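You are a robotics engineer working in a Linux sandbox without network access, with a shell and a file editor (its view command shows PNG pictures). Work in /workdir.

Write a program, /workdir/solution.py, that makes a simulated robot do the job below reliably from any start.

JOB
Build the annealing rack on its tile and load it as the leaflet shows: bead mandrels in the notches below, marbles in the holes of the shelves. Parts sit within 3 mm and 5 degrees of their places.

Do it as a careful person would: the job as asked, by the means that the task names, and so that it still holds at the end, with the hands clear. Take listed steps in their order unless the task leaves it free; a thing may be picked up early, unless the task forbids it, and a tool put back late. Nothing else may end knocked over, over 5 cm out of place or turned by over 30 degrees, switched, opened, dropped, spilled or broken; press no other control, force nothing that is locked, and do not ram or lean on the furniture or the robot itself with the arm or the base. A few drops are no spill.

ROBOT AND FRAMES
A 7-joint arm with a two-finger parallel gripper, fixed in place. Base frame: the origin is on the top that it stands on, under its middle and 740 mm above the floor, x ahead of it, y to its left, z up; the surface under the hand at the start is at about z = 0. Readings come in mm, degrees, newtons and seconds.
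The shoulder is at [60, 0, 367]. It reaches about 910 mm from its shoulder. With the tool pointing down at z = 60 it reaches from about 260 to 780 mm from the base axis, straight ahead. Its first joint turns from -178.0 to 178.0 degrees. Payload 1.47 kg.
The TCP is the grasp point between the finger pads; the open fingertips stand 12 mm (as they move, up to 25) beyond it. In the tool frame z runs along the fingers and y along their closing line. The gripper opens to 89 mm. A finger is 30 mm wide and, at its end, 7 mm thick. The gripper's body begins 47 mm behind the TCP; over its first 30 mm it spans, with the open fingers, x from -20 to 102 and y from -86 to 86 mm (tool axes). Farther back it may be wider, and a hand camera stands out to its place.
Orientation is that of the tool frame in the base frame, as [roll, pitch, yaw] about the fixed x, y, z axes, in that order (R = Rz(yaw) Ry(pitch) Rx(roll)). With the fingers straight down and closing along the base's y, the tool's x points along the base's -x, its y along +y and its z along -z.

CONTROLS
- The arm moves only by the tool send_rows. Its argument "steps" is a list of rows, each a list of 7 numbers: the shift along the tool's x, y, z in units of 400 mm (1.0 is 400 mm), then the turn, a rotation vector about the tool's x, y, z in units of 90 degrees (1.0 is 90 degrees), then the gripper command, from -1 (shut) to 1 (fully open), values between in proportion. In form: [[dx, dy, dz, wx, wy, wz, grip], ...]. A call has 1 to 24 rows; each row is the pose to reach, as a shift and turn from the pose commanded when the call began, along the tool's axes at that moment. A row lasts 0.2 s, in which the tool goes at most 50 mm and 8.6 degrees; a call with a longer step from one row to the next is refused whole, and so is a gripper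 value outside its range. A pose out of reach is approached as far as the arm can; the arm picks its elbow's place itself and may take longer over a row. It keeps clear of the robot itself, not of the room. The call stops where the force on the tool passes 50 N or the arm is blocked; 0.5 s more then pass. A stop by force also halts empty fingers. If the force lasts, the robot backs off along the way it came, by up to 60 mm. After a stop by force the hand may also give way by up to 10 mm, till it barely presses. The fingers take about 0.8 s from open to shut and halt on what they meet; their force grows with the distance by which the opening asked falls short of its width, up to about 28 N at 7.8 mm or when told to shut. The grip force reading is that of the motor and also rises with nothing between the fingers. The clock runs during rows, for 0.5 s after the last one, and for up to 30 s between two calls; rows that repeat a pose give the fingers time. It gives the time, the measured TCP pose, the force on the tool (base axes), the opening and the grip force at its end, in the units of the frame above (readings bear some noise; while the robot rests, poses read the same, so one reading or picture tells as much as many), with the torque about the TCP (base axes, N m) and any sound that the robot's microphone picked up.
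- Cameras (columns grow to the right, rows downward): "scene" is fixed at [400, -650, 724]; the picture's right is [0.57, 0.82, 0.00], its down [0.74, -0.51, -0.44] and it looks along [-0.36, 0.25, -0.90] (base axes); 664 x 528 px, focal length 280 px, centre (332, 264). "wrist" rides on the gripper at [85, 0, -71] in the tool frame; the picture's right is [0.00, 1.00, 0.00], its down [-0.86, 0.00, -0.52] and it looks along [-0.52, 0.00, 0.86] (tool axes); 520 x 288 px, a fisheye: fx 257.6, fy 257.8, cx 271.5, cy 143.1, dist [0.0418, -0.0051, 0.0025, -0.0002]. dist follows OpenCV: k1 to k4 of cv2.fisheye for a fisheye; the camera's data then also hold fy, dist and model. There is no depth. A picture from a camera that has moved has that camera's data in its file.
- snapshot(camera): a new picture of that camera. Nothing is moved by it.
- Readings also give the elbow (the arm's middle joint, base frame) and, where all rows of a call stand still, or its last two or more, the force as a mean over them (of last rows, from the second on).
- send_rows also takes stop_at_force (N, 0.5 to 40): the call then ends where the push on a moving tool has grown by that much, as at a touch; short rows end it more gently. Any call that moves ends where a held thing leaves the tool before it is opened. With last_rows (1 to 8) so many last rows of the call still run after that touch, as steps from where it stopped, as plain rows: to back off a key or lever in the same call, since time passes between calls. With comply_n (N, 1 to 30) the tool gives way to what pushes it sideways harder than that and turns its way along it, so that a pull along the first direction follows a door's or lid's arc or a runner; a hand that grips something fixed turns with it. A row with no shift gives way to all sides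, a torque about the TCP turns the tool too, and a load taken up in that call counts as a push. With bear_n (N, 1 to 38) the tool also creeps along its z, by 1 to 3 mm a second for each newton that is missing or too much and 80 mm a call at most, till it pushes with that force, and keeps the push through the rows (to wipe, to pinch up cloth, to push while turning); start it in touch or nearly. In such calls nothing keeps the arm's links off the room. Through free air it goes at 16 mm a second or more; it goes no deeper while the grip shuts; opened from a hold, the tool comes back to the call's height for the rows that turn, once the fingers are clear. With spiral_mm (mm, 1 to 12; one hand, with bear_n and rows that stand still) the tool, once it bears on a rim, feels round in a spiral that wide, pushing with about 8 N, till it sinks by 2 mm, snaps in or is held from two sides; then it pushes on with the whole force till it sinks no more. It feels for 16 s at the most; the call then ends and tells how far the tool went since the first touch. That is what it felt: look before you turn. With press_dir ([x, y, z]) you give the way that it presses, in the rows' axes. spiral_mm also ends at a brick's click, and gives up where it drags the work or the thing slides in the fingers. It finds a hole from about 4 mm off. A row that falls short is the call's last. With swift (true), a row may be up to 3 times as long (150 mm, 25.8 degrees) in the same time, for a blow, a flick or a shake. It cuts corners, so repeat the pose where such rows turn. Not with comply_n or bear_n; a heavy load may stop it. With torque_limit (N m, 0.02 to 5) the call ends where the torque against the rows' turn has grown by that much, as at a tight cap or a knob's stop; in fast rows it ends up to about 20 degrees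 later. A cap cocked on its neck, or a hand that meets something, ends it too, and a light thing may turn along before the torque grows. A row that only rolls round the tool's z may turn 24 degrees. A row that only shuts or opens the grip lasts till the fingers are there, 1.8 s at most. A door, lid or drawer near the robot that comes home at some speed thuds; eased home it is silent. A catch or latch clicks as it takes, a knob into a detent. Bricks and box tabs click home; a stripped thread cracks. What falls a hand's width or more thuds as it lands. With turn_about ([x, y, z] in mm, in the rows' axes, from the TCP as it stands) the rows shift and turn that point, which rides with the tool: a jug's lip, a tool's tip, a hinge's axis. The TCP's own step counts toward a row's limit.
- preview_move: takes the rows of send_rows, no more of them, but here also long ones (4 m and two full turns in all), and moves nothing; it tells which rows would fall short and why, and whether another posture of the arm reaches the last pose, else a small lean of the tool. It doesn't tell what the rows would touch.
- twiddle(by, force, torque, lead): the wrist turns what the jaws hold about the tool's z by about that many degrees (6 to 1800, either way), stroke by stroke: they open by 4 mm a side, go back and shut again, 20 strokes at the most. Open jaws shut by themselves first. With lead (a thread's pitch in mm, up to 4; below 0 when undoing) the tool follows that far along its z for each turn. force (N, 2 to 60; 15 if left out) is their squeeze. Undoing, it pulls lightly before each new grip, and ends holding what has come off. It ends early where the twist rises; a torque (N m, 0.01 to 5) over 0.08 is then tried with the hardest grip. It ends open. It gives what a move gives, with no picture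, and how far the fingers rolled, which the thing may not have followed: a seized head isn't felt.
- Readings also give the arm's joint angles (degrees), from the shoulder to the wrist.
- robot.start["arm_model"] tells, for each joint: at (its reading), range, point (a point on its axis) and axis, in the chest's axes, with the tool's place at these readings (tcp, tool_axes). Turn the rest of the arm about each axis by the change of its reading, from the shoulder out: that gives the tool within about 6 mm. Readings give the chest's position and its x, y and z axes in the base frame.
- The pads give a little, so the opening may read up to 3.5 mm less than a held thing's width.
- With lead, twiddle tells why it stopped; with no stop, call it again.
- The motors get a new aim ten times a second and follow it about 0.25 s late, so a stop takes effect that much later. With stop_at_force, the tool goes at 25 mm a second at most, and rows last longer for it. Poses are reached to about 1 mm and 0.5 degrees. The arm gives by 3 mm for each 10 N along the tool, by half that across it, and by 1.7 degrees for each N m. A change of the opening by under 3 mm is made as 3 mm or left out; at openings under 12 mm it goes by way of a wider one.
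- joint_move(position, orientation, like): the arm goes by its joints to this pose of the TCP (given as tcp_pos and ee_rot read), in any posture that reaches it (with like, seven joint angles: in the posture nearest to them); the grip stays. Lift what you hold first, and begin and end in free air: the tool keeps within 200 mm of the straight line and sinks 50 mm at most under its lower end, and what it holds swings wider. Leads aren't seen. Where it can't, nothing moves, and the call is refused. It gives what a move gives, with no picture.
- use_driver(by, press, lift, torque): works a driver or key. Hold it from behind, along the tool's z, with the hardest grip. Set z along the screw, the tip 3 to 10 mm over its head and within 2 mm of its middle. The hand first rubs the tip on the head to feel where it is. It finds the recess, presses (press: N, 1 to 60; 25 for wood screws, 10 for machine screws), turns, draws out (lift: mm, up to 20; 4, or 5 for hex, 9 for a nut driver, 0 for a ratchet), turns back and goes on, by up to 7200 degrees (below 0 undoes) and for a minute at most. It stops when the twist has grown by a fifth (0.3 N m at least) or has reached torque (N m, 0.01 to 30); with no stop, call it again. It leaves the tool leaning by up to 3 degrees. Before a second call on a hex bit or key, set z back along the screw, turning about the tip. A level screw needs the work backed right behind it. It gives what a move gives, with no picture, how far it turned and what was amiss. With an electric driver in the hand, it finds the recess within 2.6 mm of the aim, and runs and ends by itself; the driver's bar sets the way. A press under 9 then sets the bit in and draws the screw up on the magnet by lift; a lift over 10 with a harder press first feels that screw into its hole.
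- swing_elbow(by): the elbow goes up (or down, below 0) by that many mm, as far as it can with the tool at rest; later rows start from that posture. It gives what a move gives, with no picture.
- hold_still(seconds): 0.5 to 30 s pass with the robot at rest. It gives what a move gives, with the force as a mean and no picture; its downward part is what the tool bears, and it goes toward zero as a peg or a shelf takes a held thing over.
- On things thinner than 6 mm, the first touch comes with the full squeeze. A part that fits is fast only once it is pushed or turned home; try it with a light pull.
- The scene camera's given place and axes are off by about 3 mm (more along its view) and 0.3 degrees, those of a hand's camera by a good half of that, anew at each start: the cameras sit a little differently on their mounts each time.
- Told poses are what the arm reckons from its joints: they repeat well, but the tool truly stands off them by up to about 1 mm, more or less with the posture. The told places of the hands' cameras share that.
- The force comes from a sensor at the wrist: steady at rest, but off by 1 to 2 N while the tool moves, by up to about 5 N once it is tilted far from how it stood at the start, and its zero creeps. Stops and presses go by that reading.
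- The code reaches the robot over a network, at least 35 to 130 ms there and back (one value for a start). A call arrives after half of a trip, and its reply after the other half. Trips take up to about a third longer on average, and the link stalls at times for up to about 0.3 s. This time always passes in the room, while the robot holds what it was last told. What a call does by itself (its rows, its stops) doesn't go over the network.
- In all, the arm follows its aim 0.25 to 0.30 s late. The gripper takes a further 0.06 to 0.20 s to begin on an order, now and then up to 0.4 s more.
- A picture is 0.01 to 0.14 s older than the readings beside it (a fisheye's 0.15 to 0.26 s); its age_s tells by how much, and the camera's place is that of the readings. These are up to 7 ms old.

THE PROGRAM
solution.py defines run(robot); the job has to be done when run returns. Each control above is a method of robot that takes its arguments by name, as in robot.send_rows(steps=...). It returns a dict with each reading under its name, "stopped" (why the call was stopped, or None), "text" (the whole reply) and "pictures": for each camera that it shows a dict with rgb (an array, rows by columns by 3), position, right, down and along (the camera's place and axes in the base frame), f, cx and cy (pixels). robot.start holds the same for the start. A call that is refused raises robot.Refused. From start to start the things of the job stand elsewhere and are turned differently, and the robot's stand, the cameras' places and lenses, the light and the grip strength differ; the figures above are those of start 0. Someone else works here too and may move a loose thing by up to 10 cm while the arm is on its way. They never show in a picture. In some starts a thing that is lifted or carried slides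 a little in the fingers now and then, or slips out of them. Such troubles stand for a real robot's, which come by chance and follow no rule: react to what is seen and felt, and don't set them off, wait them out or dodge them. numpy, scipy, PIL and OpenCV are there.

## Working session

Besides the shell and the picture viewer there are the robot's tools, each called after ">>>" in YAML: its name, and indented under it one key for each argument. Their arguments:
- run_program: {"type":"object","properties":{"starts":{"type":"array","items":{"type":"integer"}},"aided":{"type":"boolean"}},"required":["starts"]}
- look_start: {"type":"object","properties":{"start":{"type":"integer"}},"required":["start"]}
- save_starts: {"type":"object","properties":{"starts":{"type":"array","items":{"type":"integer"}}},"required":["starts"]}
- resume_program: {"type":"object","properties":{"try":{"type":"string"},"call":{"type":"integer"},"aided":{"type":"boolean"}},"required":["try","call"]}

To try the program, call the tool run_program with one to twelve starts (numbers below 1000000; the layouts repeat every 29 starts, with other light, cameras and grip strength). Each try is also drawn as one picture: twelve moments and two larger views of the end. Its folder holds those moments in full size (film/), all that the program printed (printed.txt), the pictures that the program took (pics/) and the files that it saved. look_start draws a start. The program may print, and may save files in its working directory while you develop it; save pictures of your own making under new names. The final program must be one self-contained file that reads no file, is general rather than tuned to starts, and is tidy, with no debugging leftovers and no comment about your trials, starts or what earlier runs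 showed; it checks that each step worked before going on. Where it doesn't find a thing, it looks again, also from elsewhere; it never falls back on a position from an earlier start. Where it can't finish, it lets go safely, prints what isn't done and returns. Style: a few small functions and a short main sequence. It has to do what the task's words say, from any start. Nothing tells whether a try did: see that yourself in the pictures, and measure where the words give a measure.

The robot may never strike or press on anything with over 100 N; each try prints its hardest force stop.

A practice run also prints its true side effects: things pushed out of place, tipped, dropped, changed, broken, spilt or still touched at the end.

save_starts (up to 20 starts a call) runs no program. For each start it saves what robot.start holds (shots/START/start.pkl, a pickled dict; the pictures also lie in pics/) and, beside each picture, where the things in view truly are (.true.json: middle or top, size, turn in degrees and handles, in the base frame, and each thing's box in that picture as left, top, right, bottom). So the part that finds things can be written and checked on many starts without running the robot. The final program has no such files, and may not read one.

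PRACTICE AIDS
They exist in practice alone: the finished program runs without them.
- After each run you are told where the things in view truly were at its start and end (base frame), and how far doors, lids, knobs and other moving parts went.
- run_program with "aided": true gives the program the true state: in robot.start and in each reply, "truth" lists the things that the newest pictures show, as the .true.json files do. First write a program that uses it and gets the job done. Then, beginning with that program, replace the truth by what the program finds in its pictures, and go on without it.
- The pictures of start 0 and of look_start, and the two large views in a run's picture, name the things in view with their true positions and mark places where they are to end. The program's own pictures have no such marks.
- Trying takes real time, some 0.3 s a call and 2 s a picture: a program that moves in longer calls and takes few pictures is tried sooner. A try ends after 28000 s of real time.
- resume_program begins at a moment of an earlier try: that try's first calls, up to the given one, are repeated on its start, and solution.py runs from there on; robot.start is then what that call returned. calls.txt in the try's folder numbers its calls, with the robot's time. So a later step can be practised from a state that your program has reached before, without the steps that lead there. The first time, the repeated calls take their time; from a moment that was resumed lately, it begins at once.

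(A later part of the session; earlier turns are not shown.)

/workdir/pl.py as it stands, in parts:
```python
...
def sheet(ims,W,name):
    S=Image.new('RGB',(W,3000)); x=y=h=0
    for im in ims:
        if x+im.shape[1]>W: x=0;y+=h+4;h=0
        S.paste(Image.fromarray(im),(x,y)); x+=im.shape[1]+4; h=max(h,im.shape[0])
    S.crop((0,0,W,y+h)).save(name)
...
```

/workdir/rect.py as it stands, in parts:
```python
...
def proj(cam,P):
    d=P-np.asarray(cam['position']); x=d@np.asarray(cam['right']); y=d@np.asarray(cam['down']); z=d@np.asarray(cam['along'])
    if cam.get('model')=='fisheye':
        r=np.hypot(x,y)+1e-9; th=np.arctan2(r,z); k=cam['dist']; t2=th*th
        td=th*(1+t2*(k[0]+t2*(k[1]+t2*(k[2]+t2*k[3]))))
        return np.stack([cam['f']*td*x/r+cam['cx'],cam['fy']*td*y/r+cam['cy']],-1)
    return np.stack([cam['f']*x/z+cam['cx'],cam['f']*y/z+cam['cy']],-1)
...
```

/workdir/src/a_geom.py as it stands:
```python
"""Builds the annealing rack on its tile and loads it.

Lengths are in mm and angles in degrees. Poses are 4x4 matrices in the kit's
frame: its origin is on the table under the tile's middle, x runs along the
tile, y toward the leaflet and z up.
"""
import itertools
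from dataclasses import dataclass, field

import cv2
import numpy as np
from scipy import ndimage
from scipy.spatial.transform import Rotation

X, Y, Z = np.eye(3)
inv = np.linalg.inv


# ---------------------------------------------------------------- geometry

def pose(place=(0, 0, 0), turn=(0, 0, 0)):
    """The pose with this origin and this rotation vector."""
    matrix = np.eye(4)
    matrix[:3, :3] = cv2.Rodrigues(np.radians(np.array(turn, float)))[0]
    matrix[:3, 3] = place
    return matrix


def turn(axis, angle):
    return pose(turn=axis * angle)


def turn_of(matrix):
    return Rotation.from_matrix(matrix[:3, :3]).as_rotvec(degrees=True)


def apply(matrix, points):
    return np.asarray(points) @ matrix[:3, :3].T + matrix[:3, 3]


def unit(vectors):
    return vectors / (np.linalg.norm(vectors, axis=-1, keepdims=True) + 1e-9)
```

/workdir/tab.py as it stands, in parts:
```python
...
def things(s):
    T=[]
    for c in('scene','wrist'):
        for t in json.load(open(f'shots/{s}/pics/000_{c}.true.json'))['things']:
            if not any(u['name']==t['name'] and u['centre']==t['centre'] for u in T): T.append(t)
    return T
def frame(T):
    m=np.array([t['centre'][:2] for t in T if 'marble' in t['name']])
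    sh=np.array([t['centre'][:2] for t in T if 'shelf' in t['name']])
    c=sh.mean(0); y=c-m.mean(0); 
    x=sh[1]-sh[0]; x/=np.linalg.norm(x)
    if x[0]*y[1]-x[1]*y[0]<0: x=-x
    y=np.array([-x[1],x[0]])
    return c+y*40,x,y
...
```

>>> run_program:
  starts: [0,3,5,9,11,13,14,18,23,24]
  aided: true

```text
start 0: the program ran to its end; ended at 32 s after 30 calls; force stops 0; side effects: none; picture: runs/007_start0/film.png
truly, at the start (base frame, mm): notched mandrel rest middle [144.0, -307.0, 35.0], turned 90.0 degrees; narrow kiln shelf middle [82.0, -327.0, 32.0], turned 90.0 degrees; notched mandrel rest middle [576.0, -307.0, 35.0], turned 90.0 degrees; narrow kiln shelf middle [638.0, -327.0, 32.0], turned 90.0 degrees; kiln post middle [327.0, -151.0, 11.0], turned -171.0 degrees; sea swirl marble middle [194.0, -452.0, 37.0], turned 0.0 degrees; bead mandrel middle [290.0, -467.0, 33.0], turned 0.0 degrees; kiln post middle [385.0, -151.0, 16.0], turned 7.0 degrees; sea swirl marble middle [526.0, -452.0, 37.0], turned 0.0 degrees; bead mandrel middle [430.0, -467.0, 33.0], turned 0.0 degrees; kiln post middle [194.0, -222.0, 54.0], turned 0.0 degrees; sea swirl marble middle [194.0, -392.0, 37.0], turned 0.0 degrees; bead mandrel middle [290.0, -417.0, 33.0], turned 0.0 degrees; kiln post middle [564.0, -163.0, 11.0], turned -78.0 degrees; sea swirl marble middle [526.0, -392.0, 37.0], turned 0.0 degrees; bead mandrel middle [430.0, -417.0, 33.0], turned 0.0 degrees
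truly, at the end (base frame, mm): notched mandrel rest middle [144.0, -307.0, 35.0], turned 90.0 degrees; narrow kiln shelf middle [82.0, -327.0, 32.0], turned 90.0 degrees; notched mandrel rest middle [576.0, -307.0, 35.0], turned 90.0 degrees; narrow kiln shelf middle [638.0, -327.0, 32.0], turned 90.0 degrees; kiln post middle [327.0, -151.0, 11.0], turned -171.0 degrees; sea swirl marble middle [194.0, -452.0, 37.0], turned 0.0 degrees; bead mandrel middle [290.0, -467.0, 33.0], turned 0.0 degrees; kiln post middle [385.0, -151.0, 16.0], turned 7.0 degrees; sea swirl marble middle [526.0, -452.0, 37.0], turned 0.0 degrees; bead mandrel middle [430.0, -467.0, 33.0], turned 0.0 degrees; kiln post middle [194.0, -222.0, 54.0], turned 0.0 degrees; sea swirl marble middle [194.0, -392.0, 37.0], turned 0.0 degrees; bead mandrel middle [290.0, -417.0, 33.0], turned 0.0 degrees; kiln post middle [564.0, -163.0, 11.0], turned -78.0 degrees; sea swirl marble middle [526.0, -392.0, 37.0], turned 0.0 degrees; bead mandrel middle [430.0, -417.0, 33.0], turned 0.0 degrees

start 3: the program ran to its end; ended at 38 s after 27 calls; force stops 0; side effects: none; picture: runs/007_start3/film.png
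truly, at the start (base frame, mm): notched mandrel rest middle [610.0, -176.0, 35.0], turned -135.0 degrees; narrow kiln shelf middle [668.0, -206.0, 32.0], turned -135.0 degrees; notched mandrel rest middle [350.0, 38.0, 29.0], turned 44.0 degrees; narrow kiln shelf middle [275.0, 187.0, 32.0], turned -135.0 degrees; kiln post middle [339.0, -67.0, 50.0], turned 115.0 degrees; sea swirl marble middle [677.0, -38.0, 37.0], turned 135.0 degrees; bead mandrel middle [620.0, 41.0, 33.0], turned 135.0 degrees; kiln post middle [235.0, 52.0, 50.0], turned 147.0 degrees; sea swirl marble middle [443.0, 197.0, 37.0], turned 135.0 degrees; bead mandrel middle [521.0, 140.0, 33.0], turned 135.0 degrees; kiln post middle [531.0, -238.0, 50.0], turned -66.0 degrees; sea swirl marble middle [635.0, -80.0, 37.0], turned 135.0 degrees; bead mandrel middle [585.0, 5.0, 33.0], turned 135.0 degrees; kiln post middle [341.0, 97.0, 28.0], turned 40.0 degrees; sea swirl marble middle [400.0, 154.0, 37.0], turned 135.0 degrees; bead mandrel middle [486.0, 104.0, 33.0], turned 135.0 degrees
truly, at the end (base frame, mm): notched mandrel rest middle [610.0, -176.0, 35.0], turned -135.0 degrees; narrow kiln shelf middle [668.0, -206.0, 32.0], turned -135.0 degrees; notched mandrel rest middle [350.0, 38.0, 29.0], turned 44.0 degrees; narrow kiln shelf middle [275.0, 187.0, 32.0], turned -135.0 degrees; kiln post middle [339.0, -67.0, 50.0], turned 115.0 degrees; sea swirl marble middle [677.0, -38.0, 37.0], turned 135.0 degrees; bead mandrel middle [620.0, 41.0, 33.0], turned 135.0 degrees; kiln post middle [235.0, 52.0, 50.0], turned 147.0 degrees; sea swirl marble middle [443.0, 197.0, 37.0], turned 135.0 degrees; bead mandrel middle [521.0, 140.0, 33.0], turned 135.0 degrees; sea swirl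 marble middle [635.0, -80.0, 37.0], turned 135.0 degrees; bead mandrel middle [585.0, 5.0, 33.0], turned 135.0 degrees; kiln post middle [341.0, 97.0, 28.0], turned 40.0 degrees; sea swirl marble middle [400.0, 154.0, 37.0], turned 135.0 degrees; bead mandrel middle [486.0, 104.0, 33.0], turned 135.0 degrees; rack tile middle [443.0, -37.0, 22.0], turned 135.0 degrees

start 5: the program ran to its end; ended at 41 s after 30 calls; force stops 0; side effects: none; picture: runs/007_start5/film.png
truly, at the start (base frame, mm): notched mandrel rest middle [646.0, -282.0, 35.0], turned -135.0 degrees; narrow kiln shelf middle [704.0, -312.0, 32.0], turned -135.0 degrees; notched mandrel rest middle [563.0, 122.0, 6.0], turned -41.0 degrees; narrow kiln shelf middle [310.0, 81.0, 32.0], turned -135.0 degrees; kiln post middle [346.0, -221.0, 11.0], turned 131.0 degrees; sea swirl marble middle [713.0, -144.0, 37.0], turned 135.0 degrees; bead mandrel middle [656.0, -65.0, 33.0], turned 135.0 degrees; kiln post middle [422.0, -292.0, 11.0], turned -46.0 degrees; sea swirl marble middle [478.0, 91.0, 37.0], turned 135.0 degrees; bead mandrel middle [556.0, 33.0, 33.0], turned 135.0 degrees; kiln post middle [350.0, -81.0, 50.0], turned -79.0 degrees; sea swirl marble middle [670.0, -186.0, 37.0], turned 135.0 degrees; bead mandrel middle [620.0, -101.0, 33.0], turned 135.0 degrees; kiln post middle [467.0, 164.0, 50.0], turned -138.0 degrees; sea swirl marble middle [436.0, 48.0, 37.0], turned 135.0 degrees; bead mandrel middle [521.0, -2.0, 33.0], turned 135.0 degrees
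truly, at the end (base frame, mm): notched mandrel rest middle [646.0, -282.0, 35.0], turned -135.0 degrees; narrow kiln shelf middle [704.0, -312.0, 32.0], turned -135.0 degrees; notched mandrel rest middle [563.0, 122.0, 6.0], turned -41.0 degrees; narrow kiln shelf middle [310.0, 81.0, 32.0], turned -135.0 degrees; kiln post middle [346.0, -221.0, 11.0], turned 131.0 degrees; sea swirl marble middle [713.0, -144.0, 37.0], turned 135.0 degrees; bead mandrel middle [656.0, -65.0, 33.0], turned 135.0 degrees; kiln post middle [422.0, -292.0, 11.0], turned -46.0 degrees; sea swirl marble middle [478.0, 91.0, 37.0], turned 135.0 degrees; bead mandrel middle [556.0, 33.0, 33.0], turned 135.0 degrees; kiln post middle [350.0, -81.0, 50.0], turned -79.0 degrees; sea swirl marble middle [670.0, -186.0, 37.0], turned 135.0 degrees; bead mandrel middle [620.0, -101.0, 33.0], turned 135.0 degrees; kiln post middle [467.0, 164.0, 50.0], turned -138.0 degrees; sea swirl marble middle [436.0, 48.0, 37.0], turned 135.0 degrees; bead mandrel middle [521.0, -2.0, 33.0], turned 135.0 degrees

start 9: the program ran to its end; ended at 27 s after 24 calls; force stops 0; side effects: none; picture: runs/007_start9/film.png
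truly, at the start (base frame, mm): notched mandrel rest middle [624.0, -346.0, 32.0], turned -134.0 degrees; narrow kiln shelf middle [739.0, -347.0, 32.0], turned -135.0 degrees; notched mandrel rest middle [422.0, 145.0, 32.0], turned -46.0 degrees; narrow kiln shelf middle [346.0, 46.0, 32.0], turned -135.0 degrees; kiln post middle [653.0, -258.0, 50.0], turned 76.0 degrees; sea swirl marble middle [748.0, -180.0, 37.0], turned 135.0 degrees; bead mandrel middle [691.0, -101.0, 33.0], turned 135.0 degrees; kiln post middle [305.0, -161.0, 20.0], turned -14.0 degrees; sea swirl marble middle [513.0, 55.0, 37.0], turned 135.0 degrees; bead mandrel middle [592.0, -2.0, 33.0], turned 135.0 degrees; kiln post middle [806.0, -201.0, 50.0], turned -53.0 degrees; sea swirl marble middle [706.0, -222.0, 37.0], turned 135.0 degrees; bead mandrel middle [655.0, -136.0, 33.0], turned 135.0 degrees; kiln post middle [385.0, -111.0, 50.0], turned -150.0 degrees; sea swirl marble middle [471.0, 13.0, 37.0], turned 135.0 degrees; bead mandrel middle [556.0, -37.0, 33.0], turned 135.0 degrees
truly, at the end (base frame, mm): notched mandrel rest middle [624.0, -346.0, 32.0], turned -134.0 degrees; narrow kiln shelf middle [739.0, -347.0, 32.0], turned -135.0 degrees; notched mandrel rest middle [422.0, 145.0, 32.0], turned -46.0 degrees; narrow kiln shelf middle [346.0, 46.0, 32.0], turned -135.0 degrees; kiln post middle [653.0, -258.0, 50.0], turned 76.0 degrees; sea swirl marble middle [748.0, -180.0, 37.0], turned 135.0 degrees; bead mandrel middle [691.0, -101.0, 33.0], turned 135.0 degrees; kiln post middle [305.0, -161.0, 20.0], turned -14.0 degrees; sea swirl marble middle [513.0, 55.0, 37.0], turned 135.0 degrees; bead mandrel middle [592.0, -2.0, 33.0], turned 135.0 degrees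; kiln post middle [806.0, -201.0, 50.0], turned -53.0 degrees; sea swirl marble middle [706.0, -222.0, 37.0], turned 135.0 degrees; bead mandrel middle [655.0, -136.0, 33.0], turned 135.0 degrees; kiln post middle [385.0, -111.0, 50.0], turned -150.0 degrees; sea swirl marble middle [471.0, 13.0, 37.0], turned 135.0 degrees; bead mandrel middle [556.0, -37.0, 33.0], turned 135.0 degrees

start 11: the program ran to its end; ended at 31 s after 24 calls; force stops 0; side effects: none; picture: runs/007_start11/film.png
truly, at the start (base frame, mm): notched mandrel rest middle [755.0, -41.0, 32.0], turned 140.0 degrees; narrow kiln shelf middle [774.0, -312.0, 32.0], turned -135.0 degrees; notched mandrel rest middle [411.0, 23.0, 35.0], turned -135.0 degrees; narrow kiln shelf middle [381.0, 81.0, 32.0], turned -135.0 degrees; kiln post middle [684.0, -249.0, 50.0], turned 14.0 degrees; sea swirl marble middle [784.0, -144.0, 37.0], turned 135.0 degrees; bead mandrel middle [726.0, -65.0, 33.0], turned 135.0 degrees; kiln post middle [456.0, -42.0, 50.0], turned 78.0 degrees; sea swirl marble middle [549.0, 91.0, 37.0], turned 135.0 degrees; bead mandrel middle [627.0, 33.0, 33.0], turned 135.0 degrees; kiln post middle [735.0, -263.0, 53.0], turned 83.0 degrees; sea swirl marble middle [741.0, -186.0, 37.0], turned 135.0 degrees; bead mandrel middle [691.0, -101.0, 33.0], turned 135.0 degrees; kiln post middle [383.0, -169.0, 11.0], turned -43.0 degrees; sea swirl marble middle [506.0, 48.0, 37.0], turned 135.0 degrees; bead mandrel middle [592.0, -2.0, 33.0], turned 135.0 degrees
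truly, at the end (base frame, mm): notched mandrel rest middle [755.0, -41.0, 32.0], turned 140.0 degrees; narrow kiln shelf middle [774.0, -312.0, 32.0], turned -135.0 degrees; notched mandrel rest middle [411.0, 23.0, 35.0], turned -135.0 degrees; narrow kiln shelf middle [381.0, 81.0, 32.0], turned -135.0 degrees; kiln post middle [684.0, -249.0, 50.0], turned 14.0 degrees; sea swirl marble middle [784.0, -144.0, 37.0], turned 135.0 degrees; bead mandrel middle [726.0, -65.0, 33.0], turned 135.0 degrees; kiln post middle [456.0, -42.0, 50.0], turned 78.0 degrees; sea swirl marble middle [549.0, 91.0, 37.0], turned 135.0 degrees; bead mandrel middle [627.0, 33.0, 33.0], turned 135.0 degrees; kiln post middle [735.0, -263.0, 53.0], turned 83.0 degrees; sea swirl marble middle [741.0, -186.0, 37.0], turned 135.0 degrees; bead mandrel middle [691.0, -101.0, 33.0], turned 135.0 degrees; kiln post middle [383.0, -169.0, 11.0], turned -43.0 degrees; sea swirl marble middle [506.0, 48.0, 37.0], turned 135.0 degrees; bead mandrel middle [592.0, -2.0, 33.0], turned 135.0 degrees

start 13: the program ran to its end; ended at 34 s after 24 calls; force stops 0; side effects: none; picture: runs/007_start13/film.png
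truly, at the start (base frame, mm): notched mandrel rest middle [798.0, -188.0, 32.0], turned 108.0 degrees; narrow kiln shelf middle [704.0, -312.0, 32.0], turned -135.0 degrees; notched mandrel rest middle [340.0, 23.0, 35.0], turned -135.0 degrees; narrow kiln shelf middle [310.0, 81.0, 32.0], turned -135.0 degrees; kiln post middle [314.0, -184.0, 11.0], turned 139.0 degrees; sea swirl marble middle [713.0, -144.0, 37.0], turned 135.0 degrees; bead mandrel middle [656.0, -65.0, 33.0], turned 135.0 degrees; kiln post middle [294.0, -117.0, 36.0], turned -43.0 degrees; sea swirl marble middle [478.0, 91.0, 37.0], turned 135.0 degrees; bead mandrel middle [556.0, 33.0, 33.0], turned 135.0 degrees; kiln post middle [600.0, -134.0, 50.0], turned -129.0 degrees; sea swirl marble middle [670.0, -186.0, 37.0], turned 135.0 degrees; bead mandrel middle [620.0, -101.0, 33.0], turned 135.0 degrees; kiln post middle [197.0, -69.0, 11.0], turned -47.0 degrees; sea swirl marble middle [436.0, 48.0, 37.0], turned 135.0 degrees; bead mandrel middle [521.0, -2.0, 33.0], turned 135.0 degrees
truly, at the end (base frame, mm): notched mandrel rest middle [798.0, -188.0, 32.0], turned 108.0 degrees; narrow kiln shelf middle [704.0, -312.0, 32.0], turned -135.0 degrees; notched mandrel rest middle [340.0, 23.0, 35.0], turned -135.0 degrees; narrow kiln shelf middle [310.0, 81.0, 32.0], turned -135.0 degrees; kiln post middle [314.0, -184.0, 11.0], turned 139.0 degrees; sea swirl marble middle [713.0, -144.0, 37.0], turned 135.0 degrees; bead mandrel middle [656.0, -65.0, 33.0], turned 135.0 degrees; kiln post middle [294.0, -117.0, 36.0], turned -43.0 degrees; sea swirl marble middle [478.0, 91.0, 37.0], turned 135.0 degrees; bead mandrel middle [556.0, 33.0, 33.0], turned 135.0 degrees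; kiln post middle [600.0, -134.0, 50.0], turned -129.0 degrees; sea swirl marble middle [670.0, -186.0, 37.0], turned 135.0 degrees; bead mandrel middle [620.0, -101.0, 33.0], turned 135.0 degrees; kiln post middle [197.0, -69.0, 11.0], turned -47.0 degrees; sea swirl marble middle [436.0, 48.0, 37.0], turned 135.0 degrees; bead mandrel middle [521.0, -2.0, 33.0], turned 135.0 degrees

start 14: the program ran to its end; ended at 31 s after 27 calls; force stops 0; side effects: none; picture: runs/007_start14/film.png
truly, at the start (base frame, mm): notched mandrel rest middle [716.0, -282.0, 35.0], turned -135.0 degrees; narrow kiln shelf middle [774.0, -312.0, 32.0], turned -135.0 degrees; notched mandrel rest middle [411.0, 23.0, 35.0], turned -135.0 degrees; narrow kiln shelf middle [381.0, 81.0, 32.0], turned -135.0 degrees; kiln post middle [804.0, -191.0, 50.0], turned 40.0 degrees; sea swirl marble middle [784.0, -144.0, 37.0], turned 135.0 degrees; bead mandrel middle [726.0, -65.0, 33.0], turned 135.0 degrees; kiln post middle [514.0, -361.0, 11.0], turned -131.0 degrees; sea swirl marble middle [549.0, 91.0, 37.0], turned 135.0 degrees; bead mandrel middle [627.0, 33.0, 33.0], turned 135.0 degrees; kiln post middle [859.0, -184.0, 50.0], turned -169.0 degrees; sea swirl marble middle [741.0, -186.0, 37.0], turned 135.0 degrees; bead mandrel middle [691.0, -101.0, 33.0], turned 135.0 degrees; kiln post middle [322.0, -108.0, 11.0], turned 120.0 degrees; sea swirl marble middle [506.0, 48.0, 37.0], turned 135.0 degrees; bead mandrel middle [592.0, -2.0, 33.0], turned 135.0 degrees
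truly, at the end (base frame, mm): notched mandrel rest middle [716.0, -282.0, 35.0], turned -135.0 degrees; narrow kiln shelf middle [774.0, -312.0, 32.0], turned -135.0 degrees; notched mandrel rest middle [411.0, 23.0, 35.0], turned -135.0 degrees; narrow kiln shelf middle [381.0, 81.0, 32.0], turned -135.0 degrees; kiln post middle [804.0, -191.0, 50.0], turned 40.0 degrees; sea swirl marble middle [784.0, -144.0, 37.0], turned 135.0 degrees; bead mandrel middle [726.0, -65.0, 33.0], turned 135.0 degrees; kiln post middle [514.0, -361.0, 11.0], turned -131.0 degrees; sea swirl marble middle [549.0, 91.0, 37.0], turned 135.0 degrees; bead mandrel middle [627.0, 33.0, 33.0], turned 135.0 degrees; kiln post middle [859.0, -184.0, 50.0], turned -169.0 degrees; sea swirl marble middle [741.0, -186.0, 37.0], turned 135.0 degrees; bead mandrel middle [691.0, -101.0, 33.0], turned 135.0 degrees; kiln post middle [322.0, -108.0, 11.0], turned 120.0 degrees; sea swirl marble middle [506.0, 48.0, 37.0], turned 135.0 degrees; bead mandrel middle [592.0, -2.0, 33.0], turned 135.0 degrees

start 18: the program ran to its end; ended at 40 s after 27 calls; force stops 0; side effects: none; picture: runs/007_start18/film.png
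truly, at the start (base frame, mm): notched mandrel rest middle [257.0, -606.0, 35.0], turned 180.0 degrees; narrow kiln shelf middle [277.0, -668.0, 32.0], turned 180.0 degrees; notched mandrel rest middle [257.0, -174.0, 35.0], turned 180.0 degrees; narrow kiln shelf middle [277.0, -112.0, 32.0], turned 180.0 degrees; kiln post middle [258.0, -526.0, 50.0], turned 136.0 degrees; sea swirl marble middle [402.0, -556.0, 37.0], turned 90.0 degrees; bead mandrel middle [417.0, -460.0, 33.0], turned 90.0 degrees; kiln post middle [273.0, -216.0, 50.0], turned -121.0 degrees; sea swirl marble middle [402.0, -224.0, 37.0], turned 90.0 degrees; bead mandrel middle [417.0, -320.0, 33.0], turned 90.0 degrees; kiln post middle [196.0, -508.0, 35.0], turned 175.0 degrees; sea swirl marble middle [342.0, -556.0, 37.0], turned 90.0 degrees; bead mandrel middle [367.0, -460.0, 33.0], turned 90.0 degrees; kiln post middle [101.0, -363.0, 11.0], turned -88.0 degrees; sea swirl marble middle [342.0, -224.0, 37.0], turned 90.0 degrees; bead mandrel middle [367.0, -320.0, 33.0], turned 90.0 degrees
truly, at the end (base frame, mm): notched mandrel rest middle [257.0, -606.0, 35.0], turned 180.0 degrees; narrow kiln shelf middle [277.0, -668.0, 32.0], turned 180.0 degrees; notched mandrel rest middle [257.0, -174.0, 35.0], turned 180.0 degrees; narrow kiln shelf middle [277.0, -112.0, 32.0], turned 180.0 degrees; kiln post middle [258.0, -526.0, 50.0], turned 136.0 degrees; sea swirl marble middle [402.0, -556.0, 37.0], turned 90.0 degrees; bead mandrel middle [417.0, -460.0, 33.0], turned 90.0 degrees; sea swirl marble middle [402.0, -224.0, 37.0], turned 90.0 degrees; bead mandrel middle [417.0, -320.0, 33.0], turned 90.0 degrees; kiln post middle [196.0, -508.0, 35.0], turned 175.0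 degrees; sea swirl marble middle [342.0, -556.0, 37.0], turned 90.0 degrees; bead mandrel middle [367.0, -460.0, 33.0], turned 90.0 degrees; kiln post middle [101.0, -363.0, 11.0], turned -88.0 degrees; sea swirl marble middle [342.0, -224.0, 37.0], turned 90.0 degrees; bead mandrel middle [367.0, -320.0, 33.0], turned 90.0 degrees; rack tile middle [237.0, -390.0, 22.0], turned 90.0 degrees

start 23: the program ran to its end; ended at 29 s after 24 calls; force stops 0; side effects: none; picture: runs/007_start23/film.png
truly, at the start (base frame, mm): notched mandrel rest middle [681.0, -247.0, 35.0], turned -135.0 degrees; narrow kiln shelf middle [739.0, -276.0, 32.0], turned -135.0 degrees; notched mandrel rest middle [375.0, 59.0, 35.0], turned -135.0 degrees; narrow kiln shelf middle [346.0, 117.0, 32.0], turned -135.0 degrees; kiln post middle [830.0, -88.0, 36.0], turned -74.0 degrees; sea swirl marble middle [748.0, -109.0, 37.0], turned 135.0 degrees; bead mandrel middle [691.0, -30.0, 33.0], turned 135.0 degrees; kiln post middle [272.0, 4.0, 50.0], turned -166.0 degrees; sea swirl marble middle [513.0, 126.0, 37.0], turned 135.0 degrees; bead mandrel middle [592.0, 69.0, 33.0], turned 135.0 degrees; kiln post middle [523.0, -256.0, 50.0], turned 110.0 degrees; sea swirl marble middle [706.0, -151.0, 37.0], turned 135.0 degrees; bead mandrel middle [656.0, -65.0, 33.0], turned 135.0 degrees; kiln post middle [423.0, -224.0, 11.0], turned -48.0 degrees; sea swirl marble middle [471.0, 84.0, 37.0], turned 135.0 degrees; bead mandrel middle [556.0, 33.0, 33.0], turned 135.0 degrees
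truly, at the end (base frame, mm): notched mandrel rest middle [681.0, -247.0, 35.0], turned -135.0 degrees; narrow kiln shelf middle [739.0, -276.0, 32.0], turned -135.0 degrees; notched mandrel rest middle [375.0, 59.0, 35.0], turned -135.0 degrees; narrow kiln shelf middle [346.0, 117.0, 32.0], turned -135.0 degrees; kiln post middle [830.0, -88.0, 36.0], turned -74.0 degrees; sea swirl marble middle [748.0, -109.0, 37.0], turned 135.0 degrees; bead mandrel middle [691.0, -30.0, 33.0], turned 135.0 degrees; kiln post middle [272.0, 4.0, 50.0], turned -166.0 degrees; sea swirl marble middle [513.0, 126.0, 37.0], turned 135.0 degrees; bead mandrel middle [592.0, 69.0, 33.0], turned 135.0 degrees; kiln post middle [523.0, -256.0, 50.0], turned 110.0 degrees; sea swirl marble middle [706.0, -151.0, 37.0], turned 135.0 degrees; bead mandrel middle [656.0, -65.0, 33.0], turned 135.0 degrees; kiln post middle [423.0, -224.0, 11.0], turned -48.0 degrees; sea swirl marble middle [471.0, 84.0, 37.0], turned 135.0 degrees; bead mandrel middle [556.0, 33.0, 33.0], turned 135.0 degrees

start 24: the program ran to its end; ended at 31 s after 27 calls; force stops 0; side effects: none; picture: runs/007_start24/film.png
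truly, at the start (base frame, mm): notched mandrel rest middle [255.0, -360.0, 32.0], turned 86.0 degrees; narrow kiln shelf middle [182.0, -227.0, 32.0], turned 90.0 degrees; notched mandrel rest middle [676.0, -207.0, 35.0], turned 90.0 degrees; narrow kiln shelf middle [738.0, -227.0, 32.0], turned 90.0 degrees; kiln post middle [253.0, -178.0, 47.0], turned -121.0 degrees; sea swirl marble middle [294.0, -352.0, 37.0], turned 0.0 degrees; bead mandrel middle [390.0, -367.0, 33.0], turned 0.0 degrees; kiln post middle [600.0, -239.0, 50.0], turned 101.0 degrees; sea swirl marble middle [626.0, -352.0, 37.0], turned 0.0 degrees; bead mandrel middle [530.0, -367.0, 33.0], turned 0.0 degrees; kiln post middle [320.0, -36.0, 11.0], turned -177.0 degrees; sea swirl marble middle [294.0, -292.0, 37.0], turned 0.0 degrees; bead mandrel middle [390.0, -317.0, 33.0], turned 0.0 degrees; kiln post middle [718.0, -380.0, 50.0], turned -86.0 degrees; sea swirl marble middle [626.0, -292.0, 37.0], turned 0.0 degrees; bead mandrel middle [530.0, -317.0, 33.0], turned 0.0 degrees
truly, at the end (base frame, mm): notched mandrel rest middle [255.0, -360.0, 32.0], turned 86.0 degrees; narrow kiln shelf middle [182.0, -227.0, 32.0], turned 90.0 degrees; notched mandrel rest middle [676.0, -207.0, 35.0], turned 90.0 degrees; narrow kiln shelf middle [738.0, -227.0, 32.0], turned 90.0 degrees; kiln post middle [253.0, -178.0, 47.0], turned -121.0 degrees; sea swirl marble middle [294.0, -352.0, 37.0], turned 0.0 degrees; bead mandrel middle [390.0, -367.0, 33.0], turned 0.0 degrees; kiln post middle [600.0, -239.0, 50.0], turned 101.0 degrees; sea swirl marble middle [626.0, -352.0, 37.0], turned 0.0 degrees; bead mandrel middle [530.0, -367.0, 33.0], turned 0.0 degrees; kiln post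 middle [320.0, -36.0, 11.0], turned -177.0 degrees; sea swirl marble middle [294.0, -292.0, 37.0], turned 0.0 degrees; bead mandrel middle [390.0, -317.0, 33.0], turned 0.0 degrees; kiln post middle [718.0, -380.0, 50.0], turned -86.0 degrees; sea swirl marble middle [626.0, -292.0, 37.0], turned 0.0 degrees; bead mandrel middle [530.0, -317.0, 33.0], turned 0.0 degrees
```

```bash
cd /workdir
grep -c . runs/007_*/dev.txt | tr '\n' ' '; grep -h 'no ik\|efus\|stopp' runs/007_*/dev.txt | head; python3 - <<'E'
import pickle,numpy as np
from pl import *
ims=[]
for s in (0,9,23,14):
    L=pickle.load(open(f'runs/007_start{s}/log.pkl','rb'))
    ims+=[L[i]['cam']['rgb'] for i in (1,4,5)]
sheet(ims,1580,'v/a.png')
E
```

```text
runs/007_start0/dev.txt:20 runs/007_start11/dev.txt:16 runs/007_start13/dev.txt:16 runs/007_start14/dev.txt:18 runs/007_start18/dev.txt:18 runs/007_start23/dev.txt:16 runs/007_start24/dev.txt:18 runs/007_start3/dev.txt:18 runs/007_start5/dev.txt:20 runs/007_start9/dev.txt:16 
```

View /workdir/v/a.png

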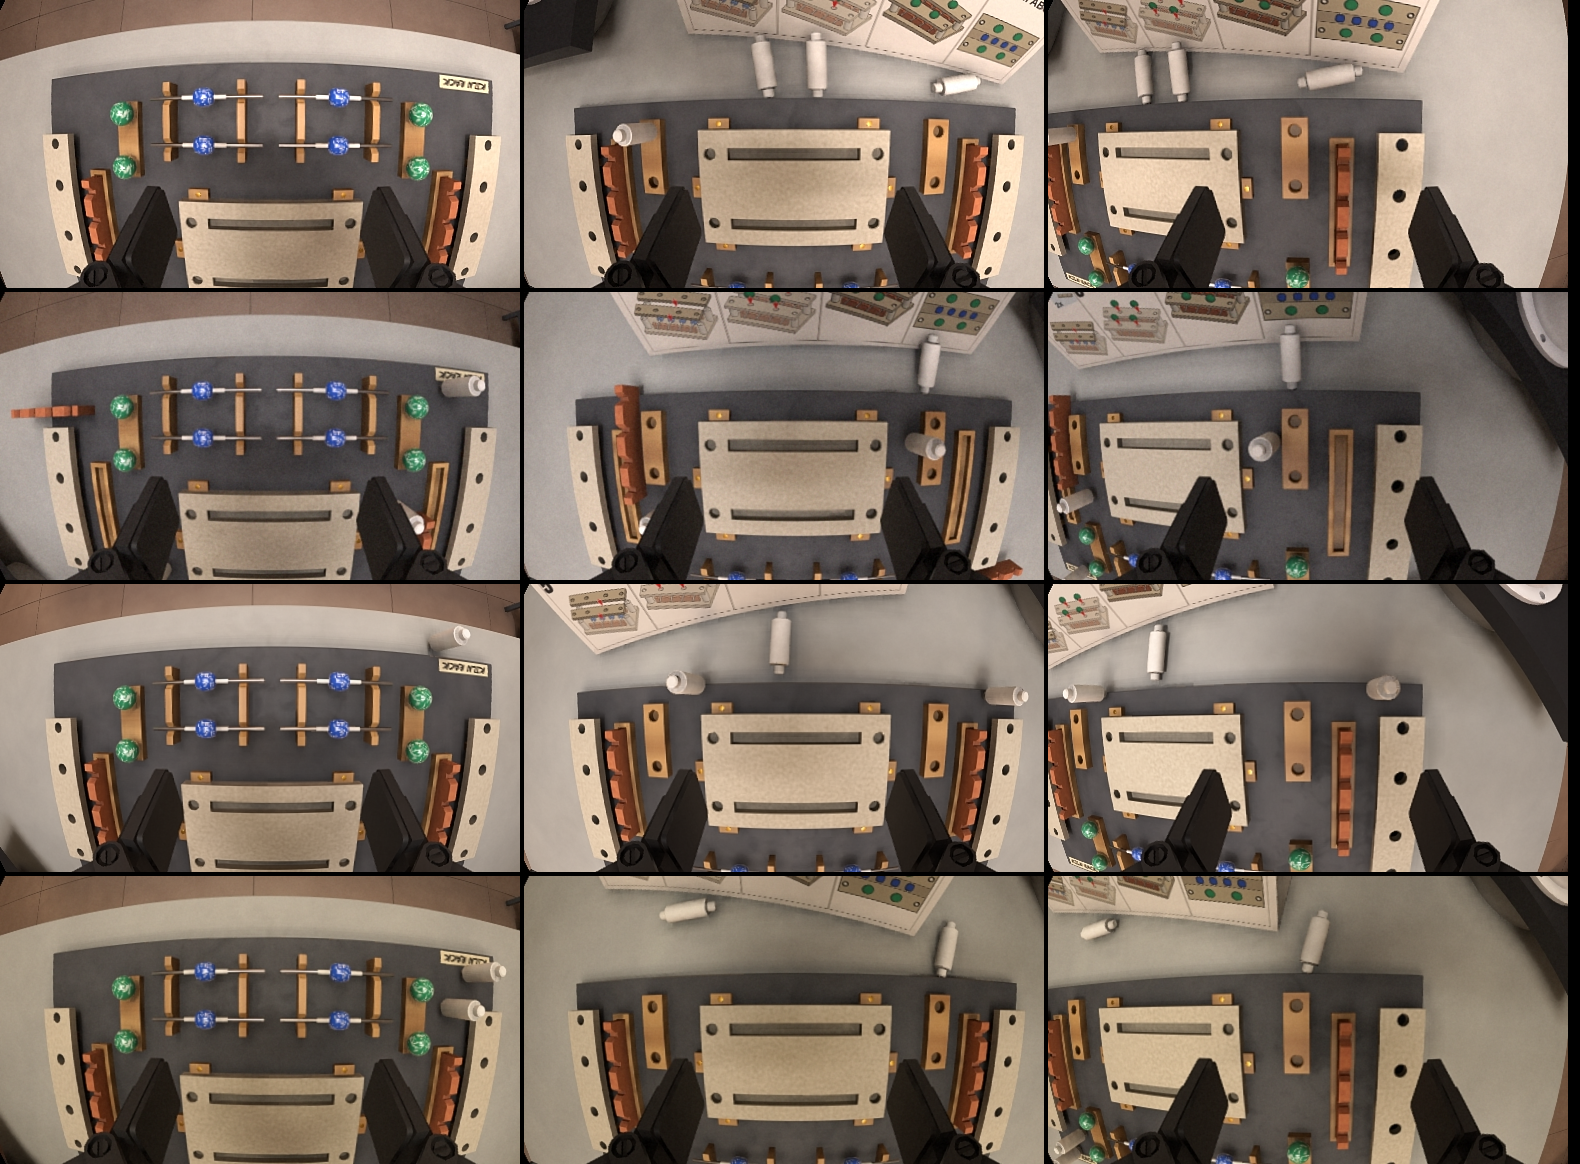

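```bash
cd /workdir; cat > col.py <<'E'
import pickle,numpy as np,cv2
from pl import *
exec(open('src/a_geom.py').read())
import matplotlib; matplotlib.use('Agg'); import matplotlib.pyplot as plt
E
python3 -c "import matplotlib" ; python3 -c "import numba" ; python3 - <<'E'
import pickle,numpy as np,cv2
from pl import *
exec(open('src/a_geom.py').read())
def feat(c):
    l=np.log(cv2.GaussianBlur(c['rgb'].astype(np.float32),(0,0),.8)+2); return np.dstack([l[...,1],l[...,0]-l[...,1],l[...,2]-l[...,1]])
pts=dict(tile=[(x,y,30) for x in(-60,0,60) for y in(-10,10)],mat=[(x,y,14) for x in(-125,0,125) for y in(-100,90)],table=[(x,y,0) for x in(-280,-200,0,100) for y in(-255,118)],wood=[(s*166,y,28) for s in(-1,1) for y in (25,35,45)])
ims=[]
for s in (0,3,5,9,11,13,14,18,23,24):
    L=pickle.load(open(f'runs/007_start{s}/log.pkl','rb')); out={}
    for l in L[:6]:
        c=l['cam']; F=feat(c); K=l['K']
        def at(P):
            uv=proj(c,apply(K,np.array(P,float))).round().astype(int); ok=(uv[:,0]>20)&(uv[:,0]<500)&(uv[:,1]>2)&(uv[:,1]<(np.where(abs(uv[:,0]-272)<80,285,180))); return F[uv[ok,1],uv[ok,0]]
        for k,P in pts.items(): out.setdefault(k,[]).extend(at(P))
        for t in L[0]['truth']+L[4]['truth']:
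            n=t['name'].split()[-1]
            if n=='post': n+='L' if t['tilt']>30 else 'S'
            if n not in('shelf','tile'): out.setdefault(n,[]).extend(at([apply(inv(K),t['centre'])]))
    ref=np.median(out['tile'],0)
    print(s,'ref',(ref*100).round().astype(int),*[f"{k}{(100*(np.median(v,0)-ref)).round().astype(int)}" for k,v in out.items() if len(v) and k!='tile'])
    if s in(0,9,23,14):
        for i in (4,5,2):
            F=feat(L[i]['cam'])-ref; ims.append(np.clip(np.dstack([128+F[...,1]*1500,128+F[...,0]*100,F[...,2]*900]),0,255).astype(np.uint8))
sheet(ims,1580,'v/a.png')
E
```

```text
0 ref [518  13 -16] mat[-74  -6  14] table[ 4 -6 10] wood[-34  23 -28] rest[-76  49 -27] postL[ 9 -3  8] marble[  3 -45  -9] mandrel[-13 -28  53] postS[-18  -1   6]
3 ref [517  11 -16] mat[-75  -6  16] table[ 7 -6 11] wood[-22  20 -27] rest[-60  47 -26] postS[-17   0   5] marble[ 17 -33   0] mandrel[ 10 -18  38] postL[29 -6 10]
5 ref [520  11 -21] mat[-72  -6  15] table[-3 -6 10] wood[-20  20 -28] rest[-38  43 -28] postL[23 -6 11] marble[  2 -42  -6] mandrel[-15 -24  54] postS[-17  -1   5]
9 ref [504  13 -15] mat[-78  -7  16] table[-1 -7 11] wood[-39  20 -24] rest[-83  51 -29] postS[-24  -2   6] marble[  7 -38  -2] mandrel[ -8 -25  52] postL[13 -5 10]
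11 ref [484  14 -20] mat[-77  -7  17] table[13 -6 12] wood[-34  22 -26] rest[-62  47 -26] postS[-16   2   4] marble[ 11 -36   0] mandrel[-12 -23  55] postL[15 -4 11]
13 ref [502   9 -15] mat[-84  -7  16] table[ 0 -7 10] wood[-29  21 -29] rest[-63  46 -26] postL[ 4 -5  9] marble[ -2 -31  -1] mandrel[  1 -19  45] postS[-33  -1   5]
14 ref [495  15 -24] mat[-74  -6  15] table[10 -7 11] wood[-25  21 -30] rest[-68  47 -28] postS[ 5 -4  9] marble[ 13 -36  -2] mandrel[-17 -27  58] postL[16 -5 11]
18 ref [500  14 -17] mat[-89  -6  16] table[-5 -6 11] wood[-31  21 -28] rest[-59  46 -27] postS[-32   3   2] marble[ -8 -37  -1] mandrel[ -5 -20  48] postL[11 -4 10]
23 ref [517  13 -17] mat[-80  -6  15] table[-1 -7 10] wood[-28  19 -29] rest[-64  46 -28] postS[-14  -3   7] marble[ 11 -33   1] mandrel[ 13 -20  38] postL[21 -6  9]
24 ref [503  10 -18] mat[-71  -7  16] table[-2 -6 11] wood[-36  23 -29] rest[-83  46 -26] postL[17 -4 10] marble[ 10 -40  -2] mandrel[  2 -24  51] postS[-31   2   4]Traceback (most recent call last):
  File "<string>", line 1, in <module>
    import matplotlib
ModuleNotFoundError: No module named 'matplotlib'
Traceback (most recent call last):
  File "<string>", line 1, in <module>
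    import numba
ModuleNotFoundError: No module named 'numba'
```

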